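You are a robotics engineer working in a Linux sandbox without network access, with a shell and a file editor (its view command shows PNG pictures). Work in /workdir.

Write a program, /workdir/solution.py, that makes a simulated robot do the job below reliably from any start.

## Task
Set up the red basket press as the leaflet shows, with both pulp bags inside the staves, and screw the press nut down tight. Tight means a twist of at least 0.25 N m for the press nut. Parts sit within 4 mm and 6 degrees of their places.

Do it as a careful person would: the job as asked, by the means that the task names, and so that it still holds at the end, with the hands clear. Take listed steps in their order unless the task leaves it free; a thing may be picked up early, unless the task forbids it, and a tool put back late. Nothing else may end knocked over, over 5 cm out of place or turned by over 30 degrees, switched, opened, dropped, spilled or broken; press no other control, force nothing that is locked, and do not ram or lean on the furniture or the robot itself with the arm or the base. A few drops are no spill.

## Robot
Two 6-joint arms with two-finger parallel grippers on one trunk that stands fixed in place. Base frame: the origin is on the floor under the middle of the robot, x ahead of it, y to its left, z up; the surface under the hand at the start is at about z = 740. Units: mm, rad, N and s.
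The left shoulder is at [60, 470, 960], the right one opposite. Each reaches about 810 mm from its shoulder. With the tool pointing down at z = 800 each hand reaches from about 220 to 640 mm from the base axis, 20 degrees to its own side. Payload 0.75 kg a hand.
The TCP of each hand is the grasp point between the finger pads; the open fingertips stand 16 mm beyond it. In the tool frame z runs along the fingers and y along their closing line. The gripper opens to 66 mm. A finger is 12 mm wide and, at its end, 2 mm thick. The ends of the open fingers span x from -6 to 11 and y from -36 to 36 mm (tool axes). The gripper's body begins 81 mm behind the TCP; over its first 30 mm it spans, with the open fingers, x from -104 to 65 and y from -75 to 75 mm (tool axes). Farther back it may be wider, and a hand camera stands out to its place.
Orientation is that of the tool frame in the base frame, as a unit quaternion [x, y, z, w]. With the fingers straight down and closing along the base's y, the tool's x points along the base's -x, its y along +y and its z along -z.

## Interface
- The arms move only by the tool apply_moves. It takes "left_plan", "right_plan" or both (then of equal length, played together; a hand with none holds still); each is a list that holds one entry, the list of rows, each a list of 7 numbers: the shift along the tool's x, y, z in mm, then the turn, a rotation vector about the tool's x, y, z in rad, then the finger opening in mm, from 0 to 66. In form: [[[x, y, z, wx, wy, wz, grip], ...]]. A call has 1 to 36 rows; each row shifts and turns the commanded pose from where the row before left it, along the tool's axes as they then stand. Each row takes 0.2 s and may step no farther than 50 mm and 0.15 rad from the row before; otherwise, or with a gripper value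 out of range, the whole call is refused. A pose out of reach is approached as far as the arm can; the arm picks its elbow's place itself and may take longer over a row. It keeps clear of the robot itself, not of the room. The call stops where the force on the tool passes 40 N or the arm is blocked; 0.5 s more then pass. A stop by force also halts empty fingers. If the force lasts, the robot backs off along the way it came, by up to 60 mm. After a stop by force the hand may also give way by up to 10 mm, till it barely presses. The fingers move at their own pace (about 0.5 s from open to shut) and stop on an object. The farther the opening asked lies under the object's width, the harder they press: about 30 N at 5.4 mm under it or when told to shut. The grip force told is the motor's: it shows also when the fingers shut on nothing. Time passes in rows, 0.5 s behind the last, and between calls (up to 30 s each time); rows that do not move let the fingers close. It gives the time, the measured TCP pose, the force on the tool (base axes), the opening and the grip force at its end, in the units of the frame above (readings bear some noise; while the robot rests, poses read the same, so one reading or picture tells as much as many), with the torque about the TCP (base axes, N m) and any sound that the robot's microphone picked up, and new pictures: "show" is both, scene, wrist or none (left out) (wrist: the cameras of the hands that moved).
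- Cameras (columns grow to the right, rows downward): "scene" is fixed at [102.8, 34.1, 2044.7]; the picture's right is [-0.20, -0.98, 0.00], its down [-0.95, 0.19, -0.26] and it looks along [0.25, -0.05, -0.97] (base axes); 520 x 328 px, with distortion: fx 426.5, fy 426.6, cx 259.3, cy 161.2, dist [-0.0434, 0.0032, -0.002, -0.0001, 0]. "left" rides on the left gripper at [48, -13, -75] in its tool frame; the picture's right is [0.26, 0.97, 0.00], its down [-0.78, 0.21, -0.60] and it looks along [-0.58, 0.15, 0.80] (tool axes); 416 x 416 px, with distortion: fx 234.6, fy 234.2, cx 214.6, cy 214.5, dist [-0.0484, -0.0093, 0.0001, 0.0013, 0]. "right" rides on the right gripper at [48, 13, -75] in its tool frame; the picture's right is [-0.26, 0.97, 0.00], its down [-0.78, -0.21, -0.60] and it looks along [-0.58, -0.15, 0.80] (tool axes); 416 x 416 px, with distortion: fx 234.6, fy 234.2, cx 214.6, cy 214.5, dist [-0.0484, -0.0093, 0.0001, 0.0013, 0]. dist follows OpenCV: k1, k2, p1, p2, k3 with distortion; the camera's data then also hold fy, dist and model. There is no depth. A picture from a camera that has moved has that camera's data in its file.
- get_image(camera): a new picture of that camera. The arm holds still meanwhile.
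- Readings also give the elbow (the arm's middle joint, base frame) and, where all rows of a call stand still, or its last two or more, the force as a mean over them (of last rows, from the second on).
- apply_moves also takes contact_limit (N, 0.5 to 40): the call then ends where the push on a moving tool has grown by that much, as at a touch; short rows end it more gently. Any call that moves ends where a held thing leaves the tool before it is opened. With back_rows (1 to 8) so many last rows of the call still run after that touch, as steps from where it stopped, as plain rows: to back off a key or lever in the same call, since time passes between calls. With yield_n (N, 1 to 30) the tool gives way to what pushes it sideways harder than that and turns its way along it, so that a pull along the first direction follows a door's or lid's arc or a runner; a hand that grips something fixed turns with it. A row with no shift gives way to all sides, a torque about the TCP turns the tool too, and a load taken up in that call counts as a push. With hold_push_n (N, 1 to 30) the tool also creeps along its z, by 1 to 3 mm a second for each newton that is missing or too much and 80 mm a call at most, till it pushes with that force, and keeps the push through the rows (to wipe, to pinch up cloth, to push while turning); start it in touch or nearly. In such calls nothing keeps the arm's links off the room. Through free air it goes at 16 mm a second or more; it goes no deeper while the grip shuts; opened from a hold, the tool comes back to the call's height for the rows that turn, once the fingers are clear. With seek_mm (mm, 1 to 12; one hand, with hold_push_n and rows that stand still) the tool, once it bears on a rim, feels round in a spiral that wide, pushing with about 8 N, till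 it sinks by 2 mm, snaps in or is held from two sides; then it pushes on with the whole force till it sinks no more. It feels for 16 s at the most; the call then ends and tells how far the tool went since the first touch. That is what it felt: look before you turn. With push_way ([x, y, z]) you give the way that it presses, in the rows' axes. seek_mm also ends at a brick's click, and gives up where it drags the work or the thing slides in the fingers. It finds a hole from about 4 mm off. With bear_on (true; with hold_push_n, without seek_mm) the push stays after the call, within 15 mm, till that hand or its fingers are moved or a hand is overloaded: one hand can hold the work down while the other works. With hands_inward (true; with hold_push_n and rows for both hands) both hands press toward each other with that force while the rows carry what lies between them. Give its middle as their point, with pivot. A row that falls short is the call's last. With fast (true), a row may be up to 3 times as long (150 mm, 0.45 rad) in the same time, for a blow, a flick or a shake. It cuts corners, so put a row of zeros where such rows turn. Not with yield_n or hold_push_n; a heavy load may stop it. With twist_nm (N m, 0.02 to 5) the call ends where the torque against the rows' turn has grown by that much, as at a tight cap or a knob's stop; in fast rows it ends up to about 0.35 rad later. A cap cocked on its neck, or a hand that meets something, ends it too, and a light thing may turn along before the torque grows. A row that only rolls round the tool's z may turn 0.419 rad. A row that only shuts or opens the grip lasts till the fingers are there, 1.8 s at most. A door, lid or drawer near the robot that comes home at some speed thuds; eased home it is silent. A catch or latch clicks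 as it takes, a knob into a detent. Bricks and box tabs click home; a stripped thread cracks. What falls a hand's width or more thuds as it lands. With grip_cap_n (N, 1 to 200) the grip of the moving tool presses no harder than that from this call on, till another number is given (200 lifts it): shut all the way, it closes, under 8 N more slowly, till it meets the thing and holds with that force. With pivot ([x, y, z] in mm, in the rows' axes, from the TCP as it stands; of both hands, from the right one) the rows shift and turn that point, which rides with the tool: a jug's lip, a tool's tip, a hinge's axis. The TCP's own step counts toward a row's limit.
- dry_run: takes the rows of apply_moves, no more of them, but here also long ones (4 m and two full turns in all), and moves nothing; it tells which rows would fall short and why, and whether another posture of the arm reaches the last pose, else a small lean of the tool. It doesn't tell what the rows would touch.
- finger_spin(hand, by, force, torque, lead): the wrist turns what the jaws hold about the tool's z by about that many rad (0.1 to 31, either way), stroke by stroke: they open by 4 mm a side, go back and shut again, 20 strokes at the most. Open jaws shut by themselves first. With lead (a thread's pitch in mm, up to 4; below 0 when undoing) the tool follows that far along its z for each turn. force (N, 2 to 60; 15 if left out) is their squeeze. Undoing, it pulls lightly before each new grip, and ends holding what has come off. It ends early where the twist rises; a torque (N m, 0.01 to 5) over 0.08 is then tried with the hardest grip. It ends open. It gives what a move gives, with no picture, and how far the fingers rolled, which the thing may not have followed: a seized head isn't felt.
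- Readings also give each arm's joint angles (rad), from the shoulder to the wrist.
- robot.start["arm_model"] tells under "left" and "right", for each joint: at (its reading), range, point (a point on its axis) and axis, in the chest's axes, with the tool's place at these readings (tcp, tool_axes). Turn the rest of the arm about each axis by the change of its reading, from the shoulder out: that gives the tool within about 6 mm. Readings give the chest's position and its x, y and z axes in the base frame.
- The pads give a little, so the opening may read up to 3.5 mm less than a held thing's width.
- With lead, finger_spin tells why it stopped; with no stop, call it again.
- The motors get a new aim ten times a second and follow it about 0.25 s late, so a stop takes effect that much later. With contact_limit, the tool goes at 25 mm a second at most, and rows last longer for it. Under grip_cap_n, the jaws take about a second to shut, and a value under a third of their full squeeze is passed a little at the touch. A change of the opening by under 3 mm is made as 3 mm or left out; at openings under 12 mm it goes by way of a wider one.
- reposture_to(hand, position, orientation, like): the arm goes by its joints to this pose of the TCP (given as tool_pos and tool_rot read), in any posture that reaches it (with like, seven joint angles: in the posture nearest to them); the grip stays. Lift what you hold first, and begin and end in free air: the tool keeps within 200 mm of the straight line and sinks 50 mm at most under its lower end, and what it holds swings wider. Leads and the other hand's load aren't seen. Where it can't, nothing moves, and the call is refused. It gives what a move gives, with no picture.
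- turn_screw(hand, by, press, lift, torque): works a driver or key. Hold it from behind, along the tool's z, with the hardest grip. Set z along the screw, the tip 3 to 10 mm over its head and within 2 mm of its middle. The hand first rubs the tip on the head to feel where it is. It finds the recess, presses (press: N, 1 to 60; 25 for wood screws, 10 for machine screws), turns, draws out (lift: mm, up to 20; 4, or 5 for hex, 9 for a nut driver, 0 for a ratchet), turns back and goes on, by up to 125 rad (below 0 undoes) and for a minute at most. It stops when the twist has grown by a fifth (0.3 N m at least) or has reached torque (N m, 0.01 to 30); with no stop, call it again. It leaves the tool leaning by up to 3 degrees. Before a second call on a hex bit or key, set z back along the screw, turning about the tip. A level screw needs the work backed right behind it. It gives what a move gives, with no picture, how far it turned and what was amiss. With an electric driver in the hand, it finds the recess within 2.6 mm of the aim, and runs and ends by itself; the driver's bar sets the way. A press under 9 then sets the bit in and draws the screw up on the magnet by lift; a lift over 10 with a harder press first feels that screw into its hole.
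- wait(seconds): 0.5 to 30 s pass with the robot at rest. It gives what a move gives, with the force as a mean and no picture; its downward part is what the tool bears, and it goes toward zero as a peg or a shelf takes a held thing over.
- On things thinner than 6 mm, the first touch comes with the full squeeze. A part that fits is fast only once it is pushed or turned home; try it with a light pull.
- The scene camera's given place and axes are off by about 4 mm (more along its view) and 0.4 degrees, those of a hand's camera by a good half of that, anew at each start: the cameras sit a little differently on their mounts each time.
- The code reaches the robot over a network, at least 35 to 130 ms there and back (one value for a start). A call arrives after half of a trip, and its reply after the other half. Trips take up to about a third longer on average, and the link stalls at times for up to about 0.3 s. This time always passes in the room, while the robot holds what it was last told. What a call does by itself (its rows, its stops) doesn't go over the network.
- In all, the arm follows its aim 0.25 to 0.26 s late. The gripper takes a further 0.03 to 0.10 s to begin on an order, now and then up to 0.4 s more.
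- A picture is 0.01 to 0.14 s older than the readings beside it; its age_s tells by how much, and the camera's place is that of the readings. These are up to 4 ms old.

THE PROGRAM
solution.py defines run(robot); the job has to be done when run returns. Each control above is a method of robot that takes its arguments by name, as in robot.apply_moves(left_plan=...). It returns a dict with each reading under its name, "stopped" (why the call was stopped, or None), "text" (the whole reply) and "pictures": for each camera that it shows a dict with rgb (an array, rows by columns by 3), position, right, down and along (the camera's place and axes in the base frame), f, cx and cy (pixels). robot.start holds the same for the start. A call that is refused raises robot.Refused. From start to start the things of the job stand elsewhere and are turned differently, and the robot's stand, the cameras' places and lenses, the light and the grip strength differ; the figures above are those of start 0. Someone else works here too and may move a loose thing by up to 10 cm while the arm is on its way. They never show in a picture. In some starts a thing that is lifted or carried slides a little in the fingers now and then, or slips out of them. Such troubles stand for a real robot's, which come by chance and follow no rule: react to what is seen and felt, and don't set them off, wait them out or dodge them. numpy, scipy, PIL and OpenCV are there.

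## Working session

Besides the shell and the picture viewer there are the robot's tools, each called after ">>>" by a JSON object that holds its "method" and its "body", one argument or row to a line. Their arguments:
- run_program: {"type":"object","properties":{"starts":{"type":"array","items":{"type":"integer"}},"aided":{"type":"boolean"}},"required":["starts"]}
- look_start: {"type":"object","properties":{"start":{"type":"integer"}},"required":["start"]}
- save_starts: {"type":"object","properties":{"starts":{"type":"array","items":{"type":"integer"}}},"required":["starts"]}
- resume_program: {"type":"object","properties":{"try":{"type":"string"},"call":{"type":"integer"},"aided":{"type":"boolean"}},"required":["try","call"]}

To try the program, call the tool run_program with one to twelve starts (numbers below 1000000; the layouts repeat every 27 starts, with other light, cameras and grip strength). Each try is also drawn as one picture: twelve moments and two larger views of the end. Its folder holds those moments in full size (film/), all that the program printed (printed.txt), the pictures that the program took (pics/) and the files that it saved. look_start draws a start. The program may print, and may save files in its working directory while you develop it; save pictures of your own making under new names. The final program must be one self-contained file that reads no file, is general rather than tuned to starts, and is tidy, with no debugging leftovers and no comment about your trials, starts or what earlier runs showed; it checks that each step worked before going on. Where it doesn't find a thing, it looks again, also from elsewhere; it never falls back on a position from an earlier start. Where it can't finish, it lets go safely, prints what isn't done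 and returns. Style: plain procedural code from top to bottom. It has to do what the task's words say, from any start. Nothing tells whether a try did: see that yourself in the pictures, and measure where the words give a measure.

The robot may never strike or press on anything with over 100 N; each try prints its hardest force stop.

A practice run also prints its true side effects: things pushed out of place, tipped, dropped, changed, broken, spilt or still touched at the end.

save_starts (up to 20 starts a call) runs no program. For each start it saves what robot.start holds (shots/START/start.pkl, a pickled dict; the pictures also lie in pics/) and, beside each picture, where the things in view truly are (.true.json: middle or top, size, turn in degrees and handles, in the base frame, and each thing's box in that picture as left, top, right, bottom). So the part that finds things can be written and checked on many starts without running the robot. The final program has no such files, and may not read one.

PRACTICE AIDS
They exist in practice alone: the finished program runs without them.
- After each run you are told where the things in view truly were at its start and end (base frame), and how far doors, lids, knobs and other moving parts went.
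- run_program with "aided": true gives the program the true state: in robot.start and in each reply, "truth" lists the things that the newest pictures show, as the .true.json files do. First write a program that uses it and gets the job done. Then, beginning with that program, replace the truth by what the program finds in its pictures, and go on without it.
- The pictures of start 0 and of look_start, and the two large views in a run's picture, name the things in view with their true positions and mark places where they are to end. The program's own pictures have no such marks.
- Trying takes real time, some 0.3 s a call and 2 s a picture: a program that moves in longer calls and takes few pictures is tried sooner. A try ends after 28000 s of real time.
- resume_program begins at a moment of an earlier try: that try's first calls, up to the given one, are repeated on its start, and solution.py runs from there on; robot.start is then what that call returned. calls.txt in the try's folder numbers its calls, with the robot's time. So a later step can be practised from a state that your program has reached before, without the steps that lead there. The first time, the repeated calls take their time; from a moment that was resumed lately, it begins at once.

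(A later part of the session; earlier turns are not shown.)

```bash
cd /workdir; cat dev/src/1_geometry.py dev/src/2_models.py
```

```text
"""Sets up the basket press: bags, staves, hoop, plate, block, washer and nut.

Every part has a mesh. The meshes are fitted to the edges in the pictures, and one Kalman filter keeps
the poses of the parts together with the errors of the arms and of the cameras. Grips and paths are
chosen against that model, and each step is checked by sight or touch before the next one begins.
Units: mm, rad, N. Poses are 4 x 4 matrices; twists are (shift, turn) in the moving frame.
"""
import cv2
import numpy as np
from scipy.linalg import block_diag
from scipy.sparse.csgraph import dijkstra
from scipy.spatial.distance import cdist
from scipy.spatial.transform import Rotation

PI = np.pi
DEG = PI / 180
TABLE = 740.0
HANDS = ('left', 'right')
OTHER = {'left': 'right', 'right': 'left'}
RANDOM = np.random.default_rng(0)
norm = np.linalg.norm


class Trouble(Exception):
    """A step did not go as it should."""


def require(condition, complaint):
    if not condition:
        raise Trouble(complaint)


# ---------------------------------------------------------------- poses

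def shift(x=0.0, y=0.0, z=0.0):
    p = np.stack(np.broadcast_arrays(x, y, z), -1)
    T = np.tile(np.eye(4), p.shape[:-1] + (1, 1))
    T[..., :3, 3] = p
    return T


def spin(axis, angle):
    """A turn about 'x', 'y' or 'z'."""
    i, j = {'x': (1, 2), 'y': (2, 0), 'z': (0, 1)}[axis]
    T = np.tile(np.eye(4), np.shape(angle) + (1, 1))
    T[..., i, i] = T[..., j, j] = np.cos(angle)
    T[..., j, i] = np.sin(angle)
    T[..., i, j] = -np.sin(angle)
    return T


def pose(rotation, position):
    T = np.eye(4)
    T[:3, :3], T[:3, 3] = rotation, position
    return T


def inverse(T):
    return np.linalg.inv(T)


def apply(T, points):
    """Points (n x 3) moved by one pose, or by each of many."""
    return np.asarray(points, float) @ np.swapaxes(T[..., :3, :3], -1, -2) + (T[:3, 3] if T.ndim == 2 else T[..., None, :3, 3])


def from_twist(v):
    return pose(Rotation.from_rotvec(v[3:]).as_matrix(), v[:3])


def to_twist(T):
    return np.r_[T[:3, 3], Rotation.from_matrix(T[:3, :3]).as_rotvec()]


def adjoint(T):
    R = T[:3, :3]
    return np.block([[R, np.cross(T[:3, 3], R.T).T], [np.zeros((3, 3)), R]])


def unit(v):
    return v / (norm(v, axis=-1, keepdims=True) + 1e-12)


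def yaw_of(T):
    return np.arctan2(T[1, 0], T[0, 0])


def wrap(angle, period=2 * PI):
    return (angle + period / 2) % period - period / 2


def pointing(heading, tilt):
    """The tool pointing down, its fingers leaning by tilt toward heading and closing across it."""
    return spin('z', heading) @ spin('y', PI - np.asarray(tilt))


def combinations(*values):
    return [a.ravel() for a in np.meshgrid(*values, indexing='ij')]


# ---------------------------------------------------------------- the arms

SHOULDER = {'left': np.array([60.0, 470, 960]), 'right': np.array([60.0, -470, 960])}
AXES = 'zyyzyz'
LINKS = np.array([[0, 0, 0], [59.55, 0, 300], [0, 0, 200], [0, 0, 100], [0, 0, 104.75], [0, 0, 95.0]])
UPPER_ARM, FOREARM, WRIST = np.hypot(59.55, 300), 300.0, 199.75
CROOK = np.arctan2(59.55, 300)
LOWEST = np.array([-2.9, -1.5, CROOK + 0.2, -2.6, 0.2, -2.93])
HIGHEST = np.array([2.9, 1.205, 2.75, 2.6, 2.1, 2.93])


def link_poses(hand, q):
    """The frames of the six joints and of the TCP."""
    T, frames = shift(*SHOULDER[hand]), []
    for j in range(6):
        frames.append(T @ spin(AXES[j], q[..., j]))
        T = frames[-1] @ shift(*LINKS[j])
    return frames + [T]


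def forward(hand, q):
    return link_poses(hand, q)[-1]


def jacobian(hand, q):
    """The TCP's twist for a turn of each joint."""
    frames = link_poses(hand, q)
    back = inverse(frames[-1])
    return np.stack([adjoint(back @ F)[:, 3 + 'xyz'.index(a)] for F, a in zip(frames, AXES)], 1)


def solve_joints(hand, T):
    """Joint angles for TCP poses, with the wrist bent downward; out of reach the elbow is straight."""
    w = T[..., :3, 3] - WRIST * T[..., :3, 2] - SHOULDER[hand]
    waist = np.arctan2(w[..., 1], w[..., 0])
    bend = np.arccos(np.clip(((w * w).sum(-1) - UPPER_ARM ** 2 - FOREARM ** 2) / (2 * UPPER_ARM * FOREARM), -1, 1))
    shoulder = (np.arctan2(np.hypot(w[..., 0], w[..., 1]), w[..., 2]) - CROOK
                - np.arctan2(FOREARM * np.sin(bend), UPPER_ARM + FOREARM * np.cos(bend)))
    M = spin('y', -shoulder - bend - CROOK) @ spin('z', -waist) @ T
    return np.stack([waist, shoulder, bend + CROOK, np.arctan2(M[..., 1, 2], M[..., 0, 2]),
                     np.arccos(np.clip(M[..., 2, 2], -1, 1)), np.arctan2(M[..., 2, 1], -M[..., 2, 0])], -1)


def joint_room(q):
    """How far the joints stay inside their usable ranges."""
    return np.minimum(q - LOWEST, HIGHEST - q).min(-1)


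# ---------------------------------------------------------------- meshes

def loft(loops):
    """Quads between closed loops that run anticlockwise, up the outside and in over the top."""
    a = np.array(loops, float)
    b = np.roll(a, -1, 1)
    return np.stack([a[:-1], b[:-1], b[1:], a[1:]], 2).reshape(-1, 4, 3)


def level(outline, z):
    return np.c_[outline, np.full(len(outline), z)]


def circle(r, n, phase=0.0):
    a = np.arange(n) * 2 * PI / n + phase
    return r * np.c_[np.cos(a), np.sin(a)]


def rectangle(x0, x1, y0, y1):
    return np.array([[x1, y1], [x0, y1], [x0, y0], [x1, y0]], float)


def lathe(profile, n=32, phase=0.0):
    return loft([level(circle(r, n, phase), z) for r, z in profile])


def prism(outline, z0, z1):
    middle = outline * 0 + outline.mean(0)
    return loft([level(middle, z0), level(outline, z0), level(outline, z1), level(middle, z1)])


def box(x0, x1, y0, y1, z0, z1):
    return prism(rectangle(x0, x1, y0, y1), z0, z1)


def around(quads, n):
    return np.concatenate([apply(spin('z', 2 * PI * i / n), quads) for i in range(n)])


def normals(quads):
    return unit(np.cross(quads[:, 2] - quads[:, 0], quads[:, 3] - quads[:, 1]))


def mesh(*pieces):
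    """Faces and edges from pieces: (quads, colours of tops and sides, how far their edges are trusted)."""
    quads = np.concatenate([p[0] for p in pieces])
    colours = np.concatenate([np.tile(np.array(p[1], float), (len(p[0]), 1, 1)) for p in pieces])
    colour = colours[:, 1] + (colours[:, 0] - colours[:, 1]) * np.maximum(normals(quads)[:, 2:], 0)
    trust = np.concatenate([np.full(len(p[0]), p[2]) for p in pieces])
    shared = {}
    for face, corners in enumerate(np.round(quads + 1e-4, 2)):
        for k in range(4):
            a, b = tuple(corners[k]), tuple(corners[(k + 1) % 4])
            if a != b:
                shared.setdefault((min(a, b), max(a, b)), []).append(face)
    ends = np.array(list(shared))
    faces = np.array([(f[0], f[-1]) for f in shared.values()])
    sides = normals(quads)[faces]
    flat = np.where(faces[:, 0] == faces[:, 1], 0, (sides[:, 0] * sides[:, 1]).sum(1))
    keep = (flat < 0.9999) & (trust[faces].max(1) > 0)
    return dict(quads=quads, colour=colour, ends=ends[keep], sides=sides[keep], sharp=flat[keep] < 0.75,
                trust=trust[faces].max(1)[keep])


def merged(placed):
    """One mesh from (mesh, pose) pairs."""
    moved = [dict(m, quads=apply(T, m['quads']), ends=apply(T, m['ends']), sides=m['sides'] @ T[:3, :3].T) for m, T in placed]
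    return {key: np.concatenate([m[key] for m in moved]) for key in moved[0]}


def slab(x0, x1, y0, y1, z0, z1, inner=-1e3, outer=1e3, lean=0.0):
    """A solid for clearance checks: a box, cut to the ring between two radii and leant about y."""
    return np.array([x0, y0, z0]), np.array([x1, y1, z1]), inner, outer, lean


def ring(inner, outer, z0, z1):
    return slab(-1e3, 1e3, -1e3, 1e3, z0, z1, inner or -1e3, outer)


def surface_points(quads, spacing):
    """Points on the quads, about that far apart."""
    points = []
    for a, b, c, d in quads:
        u, v = combinations(*[np.linspace(0, 1, int(max(norm(p - q), norm(r - s)) / spacing * 1.5) + 2)
                              for p, q, r, s in ((a, b, d, c), (a, d, b, c))])
        points.append(np.c_[(1 - u) * (1 - v), u * (1 - v), u * v, (1 - u) * v] @ np.array([a, b, c, d]))
    points = np.concatenate(points)
    points = points[np.argsort(-norm(points - points.mean(0), axis=1))]
    return points[np.unique(np.round(points / spacing), axis=0, return_index=True)[1]]


# ---------------------------------------------------------------- the parts of the press

WOOD, BLACK = (150, 118, 85), (38, 38, 45)
RED, DULL_RED, BRIGHT_RED = ((165, 90, 82), (84, 19, 12)), ((108, 55, 51),) * 2, ((175, 88, 76), (115, 45, 30))
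OAK, PINE, WALNUT = ((222, 156, 92), (134, 81, 22)), ((240, 190, 133), (175, 130, 78)), ((81, 48, 27), (61, 30, 7))
IRON, BRASS, STEEL = ((86, 80, 78), (38, 25, 16)), ((252, 178, 55), (152, 100, 27)), ((200, 188, 178),) * 2
CLOTH, VARNISH = ((245, 218, 172), (195, 170, 140)), ((130, 88, 68), (66, 36, 9))
PAPER, HOLE, SEAM = ((232, 215, 199),) * 2, ((48, 13, 9),) * 2, ((165, 130, 90),) * 2
FLOOR, RIM, SOCKET_RADIUS, SPINDLE_TOP = 30.0, 56.0, 56.3, 190.0
STAVE_LENGTH, BAG_HEIGHT, LEAFLET_LEAN = 110.0, 70.0, 0.497
RACK_SLOTS = shift(*combinations(66 * np.arange(-1.5, 2), 50.0 * np.arange(-1, 2), [8.0]))


def base_mesh():
    corner, t = 1 / np.cos(PI / 12), np.tan(PI / 12)
    cell = np.array([[65.6, 65.6 * t], [47.8, 47.8 * t], [47.8, -47.8 * t], [65.6, -65.6 * t]])
    socket = rectangle(SOCKET_RADIUS - 5.45, SOCKET_RADIUS + 5.45, -11, 11)
    return mesh((lathe([(96.2, 28.5), (96.2, 46)], 48), RED, 0.15), (lathe([(96.2, 46), (92.7, 46)], 48), RED, 0.6),
                (lathe([(92.7, 46), (92.7, 23.5)], 48), RED, 0.15), (lathe([(92.7, 23.5), (0, 23.5)], 48), DULL_RED, 0),
                (lathe([(65.6 * corner, 23.5), (65.6 * corner, RIM)], 12, PI / 12), RED, 0.15),
                (lathe([(47.8 * corner, RIM), (47.8 * corner, 23.5)], 12, PI / 12), RED, 0),
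                (around(loft([level(cell, RIM), level(socket, RIM)]), 12), RED, 1),
                (around(loft([level(socket, RIM), level(socket, FLOOR)]), 12), HOLE, 0),
                (box(-4.4, 4.4, -47.8, 47.8, FLOOR, 42), RED, 0),
                (lathe([(5.7, 42), (5.7, SPINDLE_TOP), (0, SPINDLE_TOP)], 24), STEEL, 0.3),
                (around(lathe([(6, 4), (6, 7), (0, 7)], 6) + [117, 0, 0], 3), STEEL, 0.1),
                (around(lathe([(14, 0), (14, 4), (0, 4)], 8) + [117, 0, 0], 3), DULL_RED, 0))


def bag_mesh():
    a = np.linspace(-1, 1, 17) * np.arccos(8.5 / 45.4)
    outline = 45.4 * np.c_[np.cos(a), np.sin(a)] - [26.7, 0]
    foot = [(0, 0), (0.8, 0), (0.95, 2.5), (0.95, 4.5), (1, 12)]
    loops = [level(outline * size + [26.7, 0], z) for size, z in foot + [(size, BAG_HEIGHT - z) for size, z in foot[::-1]]]
    return mesh(*[(loft(loops[a:b + 1]), colours, 0.5) for a, b, colours in
                  ((0, 2, CLOTH), (2, 3, SEAM), (3, 6, CLOTH), (6, 7, SEAM), (7, 9, CLOTH))])


def stave_mesh():
    def outline(x, y, bevel):
        half = np.array([[x, y - bevel], [x - bevel, y], [bevel - x, y], [-x, y - bevel]])
        return np.r_[half, -half]
    end, full = outline(4, 9.5, 0.3), outline(5, 10.5, 1)
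    return mesh((loft([level(0 * end, 0), level(end, 0), level(full, 1.5), level(full, STAVE_LENGTH - 1.5),
                       level(end, STAVE_LENGTH), level(0 * end, STAVE_LENGTH)]), OAK, 1))


def bore(r, height, colours=HOLE):
    return lathe([(r, height), (r, 0)], 24), colours, 1


def nut_mesh():
    ball = lathe([(6.8 * np.sin(t), -6.8 * np.cos(t)) for t in np.linspace(0, PI, 7)], 12) + [23.5, 0, 0]
    neck = apply(spin('y', PI / 2), lathe([(5, 13), (5, 23.5)], 10))
    return mesh((lathe([(6.5, 0), (14, 0), (14, 22), (6.5, 22)], 24), BRIGHT_RED, 1), bore(6.5, 22),
                (around(np.concatenate([ball, neck]) + [0, 0, 13.7], 4), BRIGHT_RED, 1))


# For each kind: its mesh, its solids and the turn about z that leaves it the same (0: any).
KINDS = {
    'base': (base_mesh(), [ring(0, 96, 0, FLOOR), ring(92, 96, 0, 46), ring(47.5, 67, 0, RIM), ring(0, 6, 0, SPINDLE_TOP),
                           slab(-4.5, 4.5, -48, 48, 0, 42), ring(0, 131, 0, 9), slab(-120, -90, -6, 6, 20, 40)], 2 * PI),
    'bag': (bag_mesh(), [slab(8.2, 46, -46, 46, 0, BAG_HEIGHT, outer=45.2)], 2 * PI),
    'stave': (stave_mesh(), [slab(-5, 5, -10.5, 10.5, 0, STAVE_LENGTH)], PI),
    'hoop': (mesh((lathe([(68, 0), (68, 22), (53.6, 22), (53.6, 19)], 48), IRON, 1),
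                  (lathe([(53.6, 19), (64, 19), (64, 0), (68, 0)], 48), IRON, 0)),
             [ring(64, 68, 0, 22), ring(53.6, 68, 19, 22)], 0),
    'plate': (mesh((lathe([(6.7, 0), (45, 0), (45, 14), (20, 14), (20, 50), (6.7, 50)], 36), PINE, 1), bore(6.7, 50, WALNUT)),
              [ring(0, 45, 0, 14), ring(0, 20, 0, 50)], 0),
    'block': (mesh((box(-18, 18, -44, 44, 0, 24), VARNISH, 1), (lathe([(6.8, 24.05), (0, 24.05)], 20), HOLE, 1)),
              [slab(-18, 18, -44, 44, 0, 24)], PI),
    'washer': (mesh((lathe([(6.5, 0), (17, 0), (17, 6), (6.5, 6)]), BRASS, 1), bore(6.5, 6, WALNUT)),
               [ring(0, 17, 0, 6)], 0),
    'stand': (mesh((box(-20, 20, -20, 20, 0, 6), WALNUT, 1), (lathe([(9, 6), (9, 16), (0, 16)], 12), WALNUT, 0)),
              [ring(0, 28, 0, 6), ring(0, 9, 0, 16)], PI / 2),
    'nut': (nut_mesh(), [ring(0, 14, 0, 22), slab(-31, 31, -6, 6, 7, 20.5, inner=19), slab(-6, 6, -31, 31, 7, 20.5, inner=19)], PI / 2),
    'rack': (mesh((box(-114.5, 114.5, -77.5, 77.5, 0, 8), WALNUT, 0.2),
                  *[(box(x - 15.5, x + 15.5, -77.5, 77.5, 8, 30), WALNUT, 0.2) for x in 66 * np.arange(-1.5, 2)]),
             [slab(-115, 115, -78, 78, 0, 30)], PI),
    'leaflet': (mesh((apply(spin('y', LEAFLET_LEAN), box(0, 2, -210, 210, 0, 304)), PAPER, 0.3)),
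                [slab(0, 6, -212, 212, 0, 306, lean=LEAFLET_LEAN), slab(0, 185, -212, 212, 0, 4)], 2 * PI),
}
KINDS = {kind: dict(zip(('mesh', 'solids', 'period'), entry)) for kind, entry in KINDS.items()}
for entry in KINDS.values():
    corners = entry['mesh']['quads'].reshape(-1, 3)
    entry['middle'] = (corners.min(0) + corners.max(0)) / 2
    entry['radius'] = norm(corners - entry['middle'], axis=1).max()
    low, high = corners.min(0), corners.max(0)
    entry['marks'] = np.c_[tuple(combinations(*np.c_[low, high][:2] * 0.7, [0, 6, min(high[2], 45)]))]


# ---------------------------------------------------------------- the shape of the hands

# Cross-sections of a finger: z, x from, x to, and y from, y to beyond half the opening.
FINGER = np.array([[-81, -20, 20, 7, 30], [-60, -18, 26, 7, 27], [-51, -17, 31, 6, 27], [-43, -15, 29, 5.5, 26],
                   [-39, -14, 24, 5, 24], [-8, -6, 17, 2, 11], [16, 2.5, 12, 0, 2.5]])
PAD = np.array([5.0, 0, 7])
FINGER_POINTS = surface_points(loft([level(rectangle(*s[1:]), s[0]) for s in FINGER[4:]]), 6)
FINGER_ROOTS = np.array([[x, 17, z, 12] for x, z in ((-6, -48), (6, -48), (19, -50), (-8, -70), (10, -70))])
HAND_BALLS = np.array([[x, y, -97, 19] for x in (-14, 8) for y in np.linspace(-58, 58, 6)]
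                      + [[-50, 0, -110, 20], [-80, -9, -112, 26], [-80, 9, -112, 26], [0, 0, -135, 38], [0, 0, -170, 34],
                         [0, 0, -200, 34], [30, 0, -100, 14]], float)
CAMERA_BALL = {'left': [53, -14, -83, 17], 'right': [53, 14, -83, 17]}


def hand_balls(hand, gap):
    """Centres (in the tool frame, for one opening or many) and radii of balls that cover the hand."""
    finger = np.r_[np.c_[FINGER_POINTS, np.zeros(len(FINGER_POINTS))], FINGER_ROOTS]
    balls = np.r_[finger, finger * [1, -1, 1, 1], HAND_BALLS, [CAMERA_BALL[hand]]]
    side = np.r_[np.repeat([0.5, -0.5], len(finger)), np.zeros(len(HAND_BALLS) + 1)]
    return balls[:, :3] + np.multiply.outer(gap, side)[..., None] * [0, 1, 0], balls[:, 3]


def hand_quads(gap):
    """What a hand hides from a camera, a little oversize."""
    sections = FINGER + [0, -1.2, 1.2, -1.2, 1.2] + np.r_[np.zeros((6, 5)), [[1.5, 0, 0, 0, 0]]]
    fingers = [loft([level(rectangle(x0, x1, *sorted((side * (gap / 2 + y0), side * (gap / 2 + y1)))), z)
                     for z, x0, x1, y0, y1 in sections]) for side in (1, -1)]
    return np.concatenate(fingers + [box(-32, 26, -75, 75, -113, -82), box(-104, -32, -24, 24, -135, -88),
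                                     box(-30, 30, -35, 35, -215, -113), box(26, 66, -28, 28, -110, -84)])
```

```bash
cd /workdir; cat dev/src/3_vision.py
```

```text
# ---------------------------------------------------------------- what is believed, and how firmly

# A thing (or camera) has a pose in its parent's frame and six places in the covariance. An arm has twelve:
# the fixed offsets of its joint readings, and a slack that changes as it moves.
THINGS, ARMS, NOW = {}, {}, {}
JOINT_OFFSETS = np.array([1.2, 0.7, 0.7, 3.5, 2, 3.5]) * DEG
JOINT_SLACK = np.array([1, 1, 1.5, 3, 3, 3]) * 1e-3
SWELL = 0.2


def frame(name):
    """The pose of a hand, camera or thing, and how its twist depends on the filter's errors."""
    J = np.zeros((6, len(NOW['cov'])))
    if name == 'table':
        return np.eye(4), J
    if name in ARMS:
        arm = ARMS[name]
        q = arm['q'] + arm['offset'] + arm['slack']
        J[:, arm['at']] = np.tile(jacobian(name, q), 2)
        return forward(name, q), J
    thing = THINGS[name]
    T, J = frame(thing['parent'])
    J = adjoint(inverse(thing['T'])) @ J
    J[:, thing['at']] += np.eye(6)
    return T @ thing['T'], J


def where(name):
    if name == 'table':
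        return np.eye(4)
    if name in ARMS:
        return forward(name, ARMS[name]['q'] + ARMS[name]['offset'] + ARMS[name]['slack'])
    return where(THINGS[name]['parent']) @ THINGS[name]['T']


def new_places(sd):
    n = len(NOW['cov'])
    NOW['cov'] = np.pad(NOW['cov'], (0, len(sd)))
    NOW['cov'][n:, n:] = np.diag(np.square(sd))
    return slice(n, n + len(sd))


def spread(sd, about=np.eye(4)):
    """The covariance of a thing's twist, from deviations along the axes of a frame on it."""
    A = adjoint(about) * sd
    return A @ A.T


def put(name, parent, T, cov):
    """Believes afresh that the thing has this pose in its parent's frame."""
    if name not in THINGS:
        THINGS[name] = dict(kind=name.split()[0], at=new_places(np.zeros(6)))
    at = THINGS[name]['at']
    THINGS[name].update(parent=parent, T=T, lost=False)
    NOW['cov'][at, :] = NOW['cov'][:, at] = 0
    NOW['cov'][at, at] = cov


def forget(name):
    THINGS[name]['lost'] = True


def loosen(name, cov):
    at = THINGS[name]['at']
    NOW['cov'][at, at] += cov


def relative(name, to):
    """The pose of a thing in another frame, and how it depends on the filter's errors."""
    (T, J), (To, Jo) = frame(name), frame(to)
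    T = inverse(To) @ T
    return T, J - adjoint(inverse(T)) @ Jo


def correct(H, information, pull, noise):
    """The Kalman step for evidence on the twist H x, given as information and gradient."""
    PH = NOW['cov'] @ H.T
    gain = inverse(np.eye(6) + information @ (H @ PH + noise))
    x = PH @ gain @ pull
    cov = NOW['cov'] - PH @ gain @ information @ PH.T
    NOW['cov'] = (cov + cov.T) / 2
    for arm in ARMS.values():
        arm['offset'] = arm['offset'] + x[arm['at']][:6]
        arm['slack'] = arm['slack'] + x[arm['at']][6:]
    for thing in THINGS.values():
        thing['T'] = thing['T'] @ from_twist(x[thing['at']])


def note_readings(reply):
    """Takes in the readings of a reply; the slack is forgotten as far as the arm has moved."""
    NOW['reply'] = reply
    for hand, arm in ARMS.items():
        q = solve_joints(hand, pose(Rotation.from_quat(reply[hand + '_tool_rot']).as_matrix(), reply[hand + '_tool_pos']))
        kept = np.exp(-np.abs(q - arm['q']).max() / 0.6)
        at = slice(arm['at'].start + 6, arm['at'].stop)
        NOW['cov'][at, :] *= kept
        NOW['cov'][:, at] *= kept
        NOW['cov'][at, at] += np.diag(JOINT_SLACK ** 2 * (1 - kept ** 2))
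        arm.update(q=q, slack=arm['slack'] * kept, gap=reply[hand + '_finger_gap'])


def camera_pose(picture):
    u, _, v = np.linalg.svd(np.array([picture['right'], picture['down'], picture['along']]).T)
    return pose(u @ v, picture['position'])


def begin_beliefs(start):
    THINGS.clear()
    NOW.update(cov=np.zeros((0, 0)), lens={})
    for hand in HANDS:
        ARMS[hand] = dict(at=new_places(np.r_[JOINT_OFFSETS, JOINT_SLACK]), q=np.zeros(6), offset=np.zeros(6), slack=np.zeros(6))
    note_readings(start)
    for name, picture in start['pictures'].items():
        parent = name if name in HANDS else 'table'
        sd = [2.5, 2.5, 4.5, 0.005, 0.005, 0.005] if name in HANDS else [4, 4, 9, 0.008, 0.008, 0.008]
        put('camera ' + name, parent, inverse(where(parent)) @ camera_pose(picture), spread(sd))
        NOW['lens'][name] = dict(picture, rgb=None, size=picture['rgb'].shape[1::-1])


def parts(but=()):
    return [name for name, thing in THINGS.items() if thing['kind'] in KINDS and not thing['lost'] and name not in but]


def kind_of(name):
    return KINDS[name.split()[0]]


def children(name):
    return [child for child in parts() if THINGS[child]['parent'] == name]


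def middle_of(name):
    return apply(where(name), kind_of(name)['middle'])


# ---------------------------------------------------------------- pictures and what they should show

def view_of(name, picture):
    """A picture with the camera's pose and the arms as they stand now."""
    rgb = picture['rgb'].astype(np.float32)
    return dict(picture, name=name, rgb=rgb, size=rgb.shape[1::-1], camera=where('camera ' + name), arms=arm_quads(),
                linear=cv2.GaussianBlur(((rgb + 8) / 263) ** 2.2, (0, 0), 0.5))


def pixels(lens, X):
    """Where points in the camera's frame show in its picture."""
    k1, k2, p1, p2, k3 = lens['dist']
    x, y = X[..., 0] / np.maximum(X[..., 2], 1), X[..., 1] / np.maximum(X[..., 2], 1)
    r2 = np.minimum(x * x + y * y, 2.2)
    g = 1 + r2 * (k1 + r2 * (k2 + r2 * k3))
    return np.stack([lens['f'] * (x * g + 2 * p1 * x * y + p2 * (r2 + 2 * x * x)) + lens['cx'],
                     lens['fy'] * (y * g + p1 * (r2 + 2 * y * y) + 2 * p2 * x * y) + lens['cy']], -1)


def in_picture(lens, uv, border=3):
    return (uv > border).all(-1) & (uv < np.array(lens['size']) - 1 - border).all(-1)


def arm_quads(hands=HANDS):
    quads = []
    for hand in hands:
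        arm = ARMS[hand]
        frames = link_poses(hand, arm['q'] + arm['offset'])
        quads += [apply(where(hand), hand_quads(arm['gap'])), apply(frames[0], box(-50, 50, -55, 55, -130, 30)),
                  apply(frames[1], box(-25, 60, -45, 45, -20, 325)), apply(frames[2], box(-30, 30, -45, 45, -25, 310))]
    return np.concatenate(quads)


def backdrop(view, but=()):
    """Faces and colours of the arms and of all known parts."""
    shapes = [(apply(where(name), kind_of(name)['mesh']['quads']), kind_of(name)['mesh']['colour']) for name in parts(but)]
    return [np.concatenate(a) for a in zip((view['arms'], np.tile(BLACK, (len(view['arms']), 1))), *shapes)]


def cast(eye, rays, quads, colours):
    """The distance and the colour that each ray meets."""
    V = quads - eye
    N = normals(quads)
    offset = (N * V[:, 0]).sum(1)
    axis = unit(rays.mean(0))
    centre = V.mean(1)
    width = np.arcsin(np.minimum(norm(V - centre[:, None], axis=2).max(1) / norm(centre, axis=1), 1))
    near = np.arccos(np.clip(unit(centre) @ axis, -1, 1)) < np.arccos(min((rays @ axis).min(), 1)) + width * (1 + (width > 1.5))
    facing = np.flatnonzero((offset < 0) & near)
    distance = np.where(rays[:, 2] < -1e-3, (TABLE - eye[2]) / np.minimum(rays[:, 2], -1e-3), 5e3)
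    face = np.full(len(rays), -1)
    walls, r = np.cross(np.roll(V[facing], -1, 1), V[facing]).astype(np.float32), rays.astype(np.float32)
    i, j = np.nonzero((r @ walls[:, 0].T >= 0) & (r @ walls[:, 2].T >= 0))
    hit = ((r[i] * walls[j, 1]).sum(1) >= 0) & ((r[i] * walls[j, 3]).sum(1) >= 0)
    i, j = i[hit], facing[j[hit]]
    far = offset[j] / np.minimum((rays[i] * N[j]).sum(1), -1e-9)
    order = np.argsort(-far)
    order = order[far[order] < distance[i[order]]]
    distance[i[order]], face[i[order]] = far[order], j[order]
    return distance, np.where(face[:, None] < 0, WOOD, colours[face])


def edge_samples(lens, shape, T, others, most=500, border=3):
    """Points on the edges of a mesh that the camera should see, with the step of colour across each."""
    eye = lens['camera'][:3, 3]
    local_eye = apply(inverse(T), eye)
    a, b = shape['ends'][:, 0], shape['ends'][:, 1]
    front = ((local_eye - a)[:, None] * shape['sides']).sum(2) > 0
    sight = (a + b) / 2 - local_eye
    length = norm(np.cross(b - a, unit(sight)), axis=1) / norm(sight, axis=1) * lens['f']
    length *= np.where(shape['sharp'], front.any(1), front[:, 0] != front[:, 1])
    count = np.diff(np.r_[0, np.floor(np.cumsum(length) / max(2.5, length.sum() / most) + 0.5)]).astype(int)
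    e = np.repeat(np.arange(len(a)), count)
    t = (np.arange(len(e)) - np.repeat(np.cumsum(count) - count, count) + 0.5) / count[e]
    points = a[e] + (b - a)[e] * t[:, None]
    seen = inverse(lens['camera']) @ T
    uv = pixels(lens, apply(seen, points))
    ok = in_picture(lens, uv, border) & (apply(seen, points)[:, 2] > 10)
    if ok.sum() < 6:
        return None
    e, points, uv = e[ok], points[ok], uv[ok]
    along = unit(b - a)[e]
    across = unit(pixels(lens, apply(seen, points + 0.2 * along)) - uv)[:, ::-1] * [-1, 1]
    side = unit(np.cross(points - local_eye, along))
    side *= np.sign(((pixels(lens, apply(seen, points + 0.2 * side)) - uv) * across).sum(1))[:, None]
    rays = np.concatenate([unit(points - local_eye) + side * k / lens['f'] for k in (-0.15, 0.15, -1.3, 1.3)]) @ T[:3, :3].T
    met, colour = cast(eye, unit(rays), np.r_[others[0], apply(T, shape['quads'])], np.r_[others[1], shape['colour']])
    met, colour = met.reshape(4, -1), np.log(colour.reshape(4, -1, 3) + 20)
    step = colour[3] - colour[2]
    ok = ((met[:2].min(0) > norm(points - local_eye, axis=1) * 0.996 - 2.5) & (norm(step, axis=1) > 0.12)
          & (norm(colour[1] - colour[0] - step, axis=1) < 0.4))
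    if ok.sum() < 6:
        return None
    points, uv = points[ok], uv[ok]
    moves = np.r_[np.eye(3)[:, None] + 0 * points, np.cross(np.eye(3)[:, None], points)]
    motion = np.moveaxis(pixels(lens, apply(seen, points + 1e-4 * moves)) - uv, 0, 2) / 1e-4
    swell = (pixels(lens, apply(seen, points + 0.1 * unit(shape['sides'][e[ok]].sum(1)))) - uv) / 0.1
    return dict(points=points, uv=uv, across=across[ok], step=unit(step[ok]), trust=shape['trust'][e[ok]], motion=motion,
                swell=swell, share=ok.sum() / count.sum())


def edge_peaks(view, samples, reach):
    """Offsets and strengths of the strongest edges across each sample."""
    offsets = np.arange(-reach - 0.5, reach + 0.51, 0.5)
    across = samples['across']
    profile = 0
    for k in (-1, 0, 1):
        at = ((samples['uv'] + k * across[:, ::-1] * [1, -1])[:, None] + offsets[:, None] * across[:, None]).astype(np.float32)
        profile = profile + cv2.remap(view['linear'], at[..., 0], at[..., 1], cv2.INTER_CUBIC, borderMode=cv2.BORDER_REPLICATE) / 3
    mean = profile.mean(1, keepdims=True) + 0.02
    slope = (profile[:, 2:] - profile[:, :-2]) / mean / 2.2
    strength = np.maximum((slope * samples['step'][:, None]).sum(2), 0.3 * norm(slope, axis=2))
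    gain = (mean / (cv2.blur(profile, (9, 1))[:, 2:-2] + 0.02)).mean(2)
    a, b, c = strength[:, :-2], strength[:, 1:-1], strength[:, 2:]
    height = np.where((b >= a) & (b > c), b, 0) * gain
    best = np.arange(len(b))[:, None], np.argsort(-height, 1)[:, :4]
    return offsets[2:-2][best[1]] + 0.25 * (a - c)[best] / np.minimum((a - 2 * b + c)[best], -1e-9) * (height[best] > 0), height[best]


def gradients(view, blur):
    """The relative change of each colour along the columns and rows, with a blank border of 80 px."""
    if blur not in view:
        soft = cv2.GaussianBlur(view['rgb'], (0, 0), blur)
        g = np.stack(np.gradient(soft, axis=(1, 0)), 2) / (cv2.GaussianBlur(soft, (0, 0), 2) + 20)[:, :, None]
        view[blur] = np.pad(g.reshape(g.shape[:2] + (6,)) * np.float32(blur / 0.12), ((80, 80), (80, 80), (0, 0)))
    return view[blur]


def edge_filters(samples, keep):
    return (samples['across'][keep][:, :, None] * samples['step'][keep][:, None]).reshape(-1, 6).astype(np.float32)


def coarse_twist(view, samples, cov):
    """The likeliest twist within the prior, by drawing ever closer round the best draws."""
    keep = slice(None, None, len(samples['uv']) // 150 + 1)
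    motion, filters, trust = samples['motion'][keep], edge_filters(samples, keep), samples['trust'][keep]
    values, vectors = np.linalg.eigh(cov)
    root = vectors * np.sqrt(np.maximum(values, 0))
    motion = (motion @ root).astype(np.float32)
    reach = np.sqrt((motion ** 2).sum((1, 2)).mean())
    draws = RANDOM.normal(size=(int(np.clip(150 * reach, 300, 4000)), 6)) * 1.3
    width = min(reach / 3, 4.0)
    while True:
        G = gradients(view, 2.0 if width > 2 else 1.2)
        at = np.rint(samples['uv'][keep][..., None] + motion @ draws.T.astype(np.float32) + 80).astype(int)
        response = G[np.clip(at[:, 1], 0, G.shape[0] - 1), np.clip(at[:, 0], 0, G.shape[1] - 1)] @ filters[:, :, None]
        score = trust @ np.tanh(np.maximum(response[..., 0], 0)) / trust.sum() - 0.004 * (draws ** 2).sum(1)
        best = draws[np.argsort(-score)[:12]]
        if width < 0.7:
            return root @ best[0]
        flat = motion.reshape(-1, 6)
        steps = np.linalg.cholesky(inverse(flat.T @ flat / len(motion) / (0.6 * width) ** 2 + 2 * np.eye(6)))
        draws = np.r_[best, np.repeat(best, 40, 0) + RANDOM.normal(size=(480, 6)) @ steps.T]
        width *= 0.65


def fit_edges(view, shape, T, cov, others):
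    """Fits a mesh to the picture near the pose T. Gives the twist, the evidence and the match (0 to 1).
    A seventh unknown lets the mesh swell, so that its apparent thickness says little about its distance."""
    samples = edge_samples(view, shape, T, others)
    if samples is None:
        return None
    x = np.zeros(7)
    if np.einsum('nij,jk,nik->n', samples['motion'], cov, samples['motion']).mean() > 1.5 ** 2:
        x[:6] = coarse_twist(view, samples, cov)
    cov = block_diag(cov, SWELL ** 2)
    for reach, widths in ((5, (2, 1.5, 1.2, 1)), (3, (1, 0.8, 0.7, 0.7))):
        samples = edge_samples(view, shape, T @ from_twist(x[:6]), others, 900)
        if samples is None:
            return None
        offsets, heights = edge_peaks(view, samples, reach)
        J = np.einsum('ni,nij->nj', samples['across'], np.dstack([samples['motion'], samples['swell']]))
        offsets = offsets + (J[:, :6] @ x[:6])[:, None]
        merit = heights ** 2 / (heights ** 2 + 0.12 ** 2) * np.sqrt(heights / (heights.max(1, keepdims=True) + 1e-9))
        for width in widths:
            like = merit * np.exp(-0.5 * ((offsets - (J @ x)[:, None]) / width) ** 2)
            total = like.sum(1)
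            found = total / (total + 0.15)
            weight = found * samples['trust'] / width ** 2 / 3
            information, pull = J.T @ (J * weight[:, None]), J.T @ (weight * (like * offsets).sum(1) / (total + 1e-12))
            scaled = np.linalg.solve(np.eye(7) + information @ cov, pull)
            x = cov @ scaled
    shared = information[:6, 6] / (information[6, 6] + SWELL ** -2)
    trace_edges(samples, found, (like * offsets).sum(1) / (total + 1e-12) - J @ x, x)  #D
    return dict(twist=x[:6], information=information[:6, :6] - np.outer(shared, information[6, :6]), pull=pull[:6] - shared * pull[6],
                match=np.average(found, weights=samples['trust']), surprise=x @ scaled, count=len(found),
                share=samples['share'], uv=samples['uv'])


def shape_of(name):
    """The mesh to look for, and the parts in it: the rack is seen together with its staves."""
    if name != 'rack':
        return kind_of(name)['mesh'], [name]
    staves = [THINGS[s]['T'] for s in children(name)] if name in THINGS else RACK_SLOTS
    return merged([(KINDS['rack']['mesh'], np.eye(4))] + [(KINDS['stave']['mesh'], T) for T in staves]), [name] + children(name)


def measure(view, name, doubt=0.0):
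    """Fits a known part in a picture, allowing it this much further covariance, and changes no belief."""
    camera = 'camera ' + view['name']
    H = relative(name, camera)[1]
    shape, members = shape_of(name)
    noise = spread([0.1, 0.1, 0.1, 0.001, 0.001, 0.001])
    view.update(camera=where(camera), arms=arm_quads())
    fit = fit_edges(view, shape, where(name), H @ NOW['cov'] @ H.T + noise + doubt, backdrop(view, members))
    if fit is not None:
        fit.update(name=name, H=H, doubt=doubt, noise=noise + np.diag((0.04 * fit['twist']) ** 2))
    trace_fit(view, name, fit)  #D
    return fit


def convincing(fit, match=0.55):
    return fit is not None and fit['count'] >= 20 and fit['match'] > match + 0.1 * (fit['count'] < 40) and fit['surprise'] < 30


def accept(fit):
    loosen(fit['name'], fit['doubt'])
    correct(fit['H'], fit['information'], fit['pull'], fit['noise'])


def observe(view, name, doubt=0.0, match=0.55):
    """Updates the beliefs from the part's edges, if they are where they should be."""
    fit = measure(view, name, doubt)
    if convincing(fit, match):
        accept(fit)
    return convincing(fit, match)
```

```bash
cd /workdir; cat dev/src/4_search.py dev/src/6_survey.py dev/src/9_run.py; cat dev/m1.py
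```

```text
# ---------------------------------------------------------------- finding a part from scratch

WORKSPACE = (245, 790, -530, 450)
ON_TABLE = np.array([1, 1, 0.02, 2e-4, 2e-4, 0])
UPRIGHT = {'washer': shift(z=17)}
NOTHING = [np.zeros((0, 4, 3)), np.zeros((0, 3))]


def tones(rgb):
    """Brightness and two colour ratios, each scaled by how much it may vary on one material."""
    r, g, b = np.moveaxis(np.log(np.asarray(rgb, np.float32) + 12), -1, 0)
    return np.stack([g / 0.5, (r - g) / 0.16, (g - b) / 0.2], -1)


def balanced_tones(view):
    """The picture's tones, shifted so that the table has its usual ones."""
    if 'tones' not in view:
        x, y = combinations(np.arange(280, 700, 8.0), np.arange(-500, 500, 8.0))
        uv = pixels(view, apply(inverse(view['camera']), np.c_[x, y, np.full(len(x), TABLE)]))
        u, v = uv[in_picture(view, uv)].astype(int).T
        seen = tones(view['rgb'])
        table = seen[v, u]
        table = table[np.abs(table - tones(WOOD))[:, 1:].max(1) < 1.6]
        view['tones'] = seen + (tones(WOOD) - np.median(table, 0) if len(table) > 50 else 0)
    return view['tones']


def colour_share(view, shape, T, others):
    """How well the mesh, and the table round it, explain the colours of the picture (0 to 1)."""
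    eye = view['camera'][:3, 3]
    quads = apply(T, shape['quads'])
    area = norm(np.cross(quads[:, 2] - quads[:, 0], quads[:, 3] - quads[:, 1]), axis=1)
    area *= np.maximum((unit(eye - quads.mean(1)) * normals(quads)).sum(1), 0)
    points = np.einsum('nk,nkj->nj', RANDOM.dirichlet(np.ones(4), 200), quads[RANDOM.choice(len(quads), 200, p=area / area.sum())])
    low, high = quads.min((0, 1))[:2], quads.max((0, 1))[:2]
    points = np.r_[points, level((low + high) / 2 + circle(1, 40) * ((high - low) * 0.6 + 12), TABLE)]
    uv = pixels(view, apply(inverse(view['camera']), points))
    met, colour = cast(eye, unit(points - eye), np.r_[others[0], quads], np.r_[others[1], shape['colour']])
    ok = in_picture(view, uv) & (met > norm(points - eye, axis=1) - 1)
    u, v = np.rint(uv[ok]).astype(int).T
    alike = np.exp(-0.25 * ((balanced_tones(view)[v, u] - tones(colour[ok])) ** 2).sum(1))
    own, round_it = np.split(alike, [ok[:200].sum()])
    return own.mean() * min(1, (round_it.sum() + 2) / (len(round_it) + 2) / 0.5) if len(own) > 10 else 0.0


def edge_maps(view):
    """For each of 12 directions, how much the picture has an edge across it there or close by."""
    if 'maps' not in view:
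        G = gradients(view, 0.9)[79:-79, 79:-79]
        maps = [norm(G[..., :3] * np.cos(a) + G[..., 3:] * np.sin(a), axis=2) for a in np.arange(12) * PI / 12]
        maps = [np.tanh(1.5 * np.maximum(m - 1.3 * maps[k - 6], 0)).astype(np.float32) for k, m in enumerate(maps)]
        view['maps'] = np.array([cv2.blur(cv2.dilate(m, np.ones((2, 2))), (2, 2), anchor=(0, 0)) for m in maps])
    return view['maps']


def covered(view, quads):
    """The pixels that these faces cover."""
    X = apply(inverse(view['camera']), quads)
    X = X[(X[..., 2].min(1) > 4) & ((normals(X) * X[:, 0]).sum(1) < 0)]
    mask = np.zeros(view['size'][::-1], np.uint8)
    for quad in np.clip(pixels(view, X), -3e3, 3e3).astype(np.int32):
        cv2.fillConvexPoly(mask, quad, 1)
    return mask


def likely_poses(view, name, rest, area, count):
    """Poses on the table at which the part's edges would lie best on those of the picture."""
    kind, (shape, members) = kind_of(name), shape_of(name)
    hidden = np.pad(cv2.dilate(covered(view, backdrop(view, members + ['stand'])[0]), np.ones((3, 3))), 1, constant_values=1)
    maps = np.where(hidden, np.float32(0.15), edge_maps(view))
    period = kind['period'] if rest[2, 2] > 0.9 else 2 * PI
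    yaws = {'base': [0], 'leaflet': [-0.26, 0.26], 'rack': [-0.52, 0, 0.52]}.get(name, np.arange(0, period or 0.1, PI / 6))
    middle = apply(rest, kind['middle']) * [1, 1, 0]
    centred = shift(*-middle) @ rest
    centre = [(area[0] + area[1]) / 2, (area[2] + area[3]) / 2, TABLE]
    step = np.clip(1.5 * min(norm(centre - view['camera'][:3, 3]), 1.3 * (view['camera'][2, 3] - TABLE)) / view['f'], 2, 5)
    turns = int(np.ceil(0.25 * kind['radius'] / step)) if period else 1
    xs, ys = [np.linspace(a, b, 2 * int(np.ceil((b - a) / step / 30)) + 1) for a, b in (area[:2], area[2:])]
    dx, dy, turn = combinations(*[np.arange(a[0] - a[1], a[1] - a[0], step) for a in (xs, ys)], ((np.arange(turns) + 0.5) / turns - 0.5) * PI / 6)
    moves = np.c_[dx, dy, 0 * dx, 0 * dx, 0 * dx, turn].T.astype(np.float32)
    found = []
    for x, y, yaw in zip(*combinations(xs[1::2], ys[1::2], yaws)):
        T = shift(x, y, TABLE)
        samples = edge_samples(view, shape, T @ spin('z', yaw) @ centred, NOTHING, 60 if kind['radius'] < 60 else 200, border=-60)
        if samples is None:
            continue
        motion = samples['motion'] @ adjoint(inverse(spin('z', yaw) @ centred))
        at = (samples['uv'][..., None].astype(np.float32) + 1.5 + motion.astype(np.float32) @ moves).astype(np.int32)
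        across = np.rint(np.arctan2(samples['across'][:, 1], samples['across'][:, 0]) * 12 / PI).astype(int) % 12
        score = samples['trust'] @ maps[across[:, None], np.clip(at[:, 1], 0, maps.shape[1] - 1), np.clip(at[:, 0], 0, maps.shape[2] - 1)]
        for _ in range(2):
            k = score.argmax()
            found.append((score[k] / samples['trust'].sum(), x + dx[k], y + dy[k], yaw + turn[k]))
            score[np.hypot(dx - dx[k], dy - dy[k]) < 25] = 0
    chosen = []
    for entry in sorted(found, reverse=True):
        if len(chosen) < count and sum(np.hypot(entry[1] - c[1], entry[2] - c[2]) < 25 for c in chosen) < 2:
            chosen.append(entry)
    return [shift(x, y, TABLE) @ spin('z', yaw) @ centred for _, x, y, yaw in chosen]


def table_spread(name, T, sd, turn):
    """The covariance of a part that can only slide and turn on the table."""
    about = inverse(T) @ shift(*apply(T, kind_of(name)['middle']))
    return spread(ON_TABLE * sd + [0, 0, 0, 0, 0, turn * (kind_of(name)['period'] > 0)], about)


def search(views, name, area=WORKSPACE, rests=None, count=8):
    """The place in the area that the pictures together favour for the part: (merit, pose), or (0, None)."""
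    shape, members = shape_of(name)
    others = [backdrop(view, members + ['stand']) for view in views]
    best = 0, None
    for first in views:
        for T in [T for rest in rests or [UPRIGHT.get(name, np.eye(4))] for T in likely_poses(first, name, rest, area, count)]:
            if clearance(apply(T, [kind_of(name)['middle']]), members + ['stand'])[0] < 2:
                continue
            merits, weights = [0], [0.25]
            for view, rest_of_scene in sorted(zip(views, others), key=lambda pair: pair[0] is not first):
                fit = fit_edges(view, shape, T, table_spread(name, T, 3.5, 0.06), rest_of_scene)
                if fit is not None:
                    fitted = T @ from_twist(fit['twist'])
                    merits.append((fit['match'] - 0.35) * colour_share(view, shape, fitted, rest_of_scene) ** 0.5)
                    weights.append(np.sqrt(min(fit['count'], 120) / 60) * min(1, fit['share'] / 0.4))
                    T = fitted if view is first else T
                    trace_search(view, name, fitted, fit, merits[-1])  #D
                if view is first and merits[-1] < 0.08:
                    break
            if np.average(merits, weights=weights) > best[0]:
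                best = np.average(merits, weights=weights), T
    return best


# ---------------------------------------------------------------- the first survey

STAVES = [f'stave {k}' for k in range(12)]
LOOSE = ['hoop', 'plate', 'bag 0', 'bag 1', 'nut', 'washer', 'block']


def patch(x, y, radius, z=TABLE + 20):
    return level(np.r_[circle(radius, 8), [[0, 0]]] + [x, y], z)


def find(views, name, area=WORKSPACE, rests=None, enough=0.15):
    """Searches the pictures for a part and, if it is there, believes it."""
    merit, T = search(views, name, area, rests)
    log('  find', name, round(merit, 2), T if T is None else (T[:3, 3], round(yaw_of(T) / DEG)))  #D
    if merit < enough:
        return False
    put(name, 'table', T, table_spread(name, T, 15, 0.06))
    if name == 'rack':
        for stave, slot in zip(STAVES, RACK_SLOTS):
            put(stave, 'rack', slot, spread([0.3, 0.3, 0.1, 0.003, 0.003, 0.01]))
    if name == 'washer':
        put('stand', 'table', T @ inverse(UPRIGHT[name]), table_spread('stand', T, 3, 0))
    return True


def survey():
    """Finds the parts and calibrates both arms on the base."""
    for hand in HANDS:
        park(hand)
    scene = look('scene')
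    find([scene], 'leaflet', (550, 950, -400, 300))
    for name in ('base', 'rack'):
        if find([scene], name, enough=0.1):
            observe(scene, name)
    views = [scene]
    spots = {'left': [(400, 150)], 'right': [(380, -130), (400, -400), (630, -380)]}
    for hand in HANDS:
        for distance, wish in ((380, (0, 0.2, 0)), (300, (0.7, 0.5, -0.8)), (260, (-0.7, 0.6, 0.8))):
            view = look_at(hand, patch(*where('base')[:2, 3], 90, TABLE + 50), distance, wish, ['base'])
        for spot in spots[hand]:
            view = look_at(hand, patch(*spot, 150), 400, (0, -0.1, 0), parts())
            if view:
                views.append(view)
        park(hand)
    return views


def begin(robot):
    begin_beliefs(robot.start)
    NOW.update({'robot': robot, 'unknown up to': TABLE + 170})
    for arm in ARMS.values():
        arm.update(aim=arm['q'], grip=66.0, sense=None)
def main(robot):
    begin(robot)
    for hand in HANDS:
        park(hand)
    scene = look('scene'); views = [scene]
    def save():
        pickle.dump([{k: (v.astype(np.uint8) if k == 'rgb' else v) for k, v in w.items() if isinstance(k, str) and k not in ('linear', 'maps', 'tones')} for w in views], open('views.pkl', 'wb'))
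    save()
    find([scene], 'leaflet', (550, 950, -400, 300))
    for name in ('base', 'rack'):
        if find([scene], name, enough=0.06):
            observe(scene, name)
    spots = {'left': [(400, 150)], 'right': [(380, -130), (400, -400), (630, -380)]}
    for hand in HANDS:
        for distance, wish in ((380, (0, 0.2, 0)), (300, (0.7, 0.5, -0.8)), (260, (-0.7, 0.6, 0.8))):
            view = look_at(hand, patch(*where('base')[:2, 3], 90, TABLE + 50), distance, wish, ['base'])
        for spot in spots[hand]:
            view = look_at(hand, patch(*spot, 150), 400, (0, -0.1, 0), parts())
            if view:
                views.append(view)
        park(hand)
    checkpoint('survey'); save()
    for name in LOOSE: find(views, name)
def run(robot): traced(robot, main)
```

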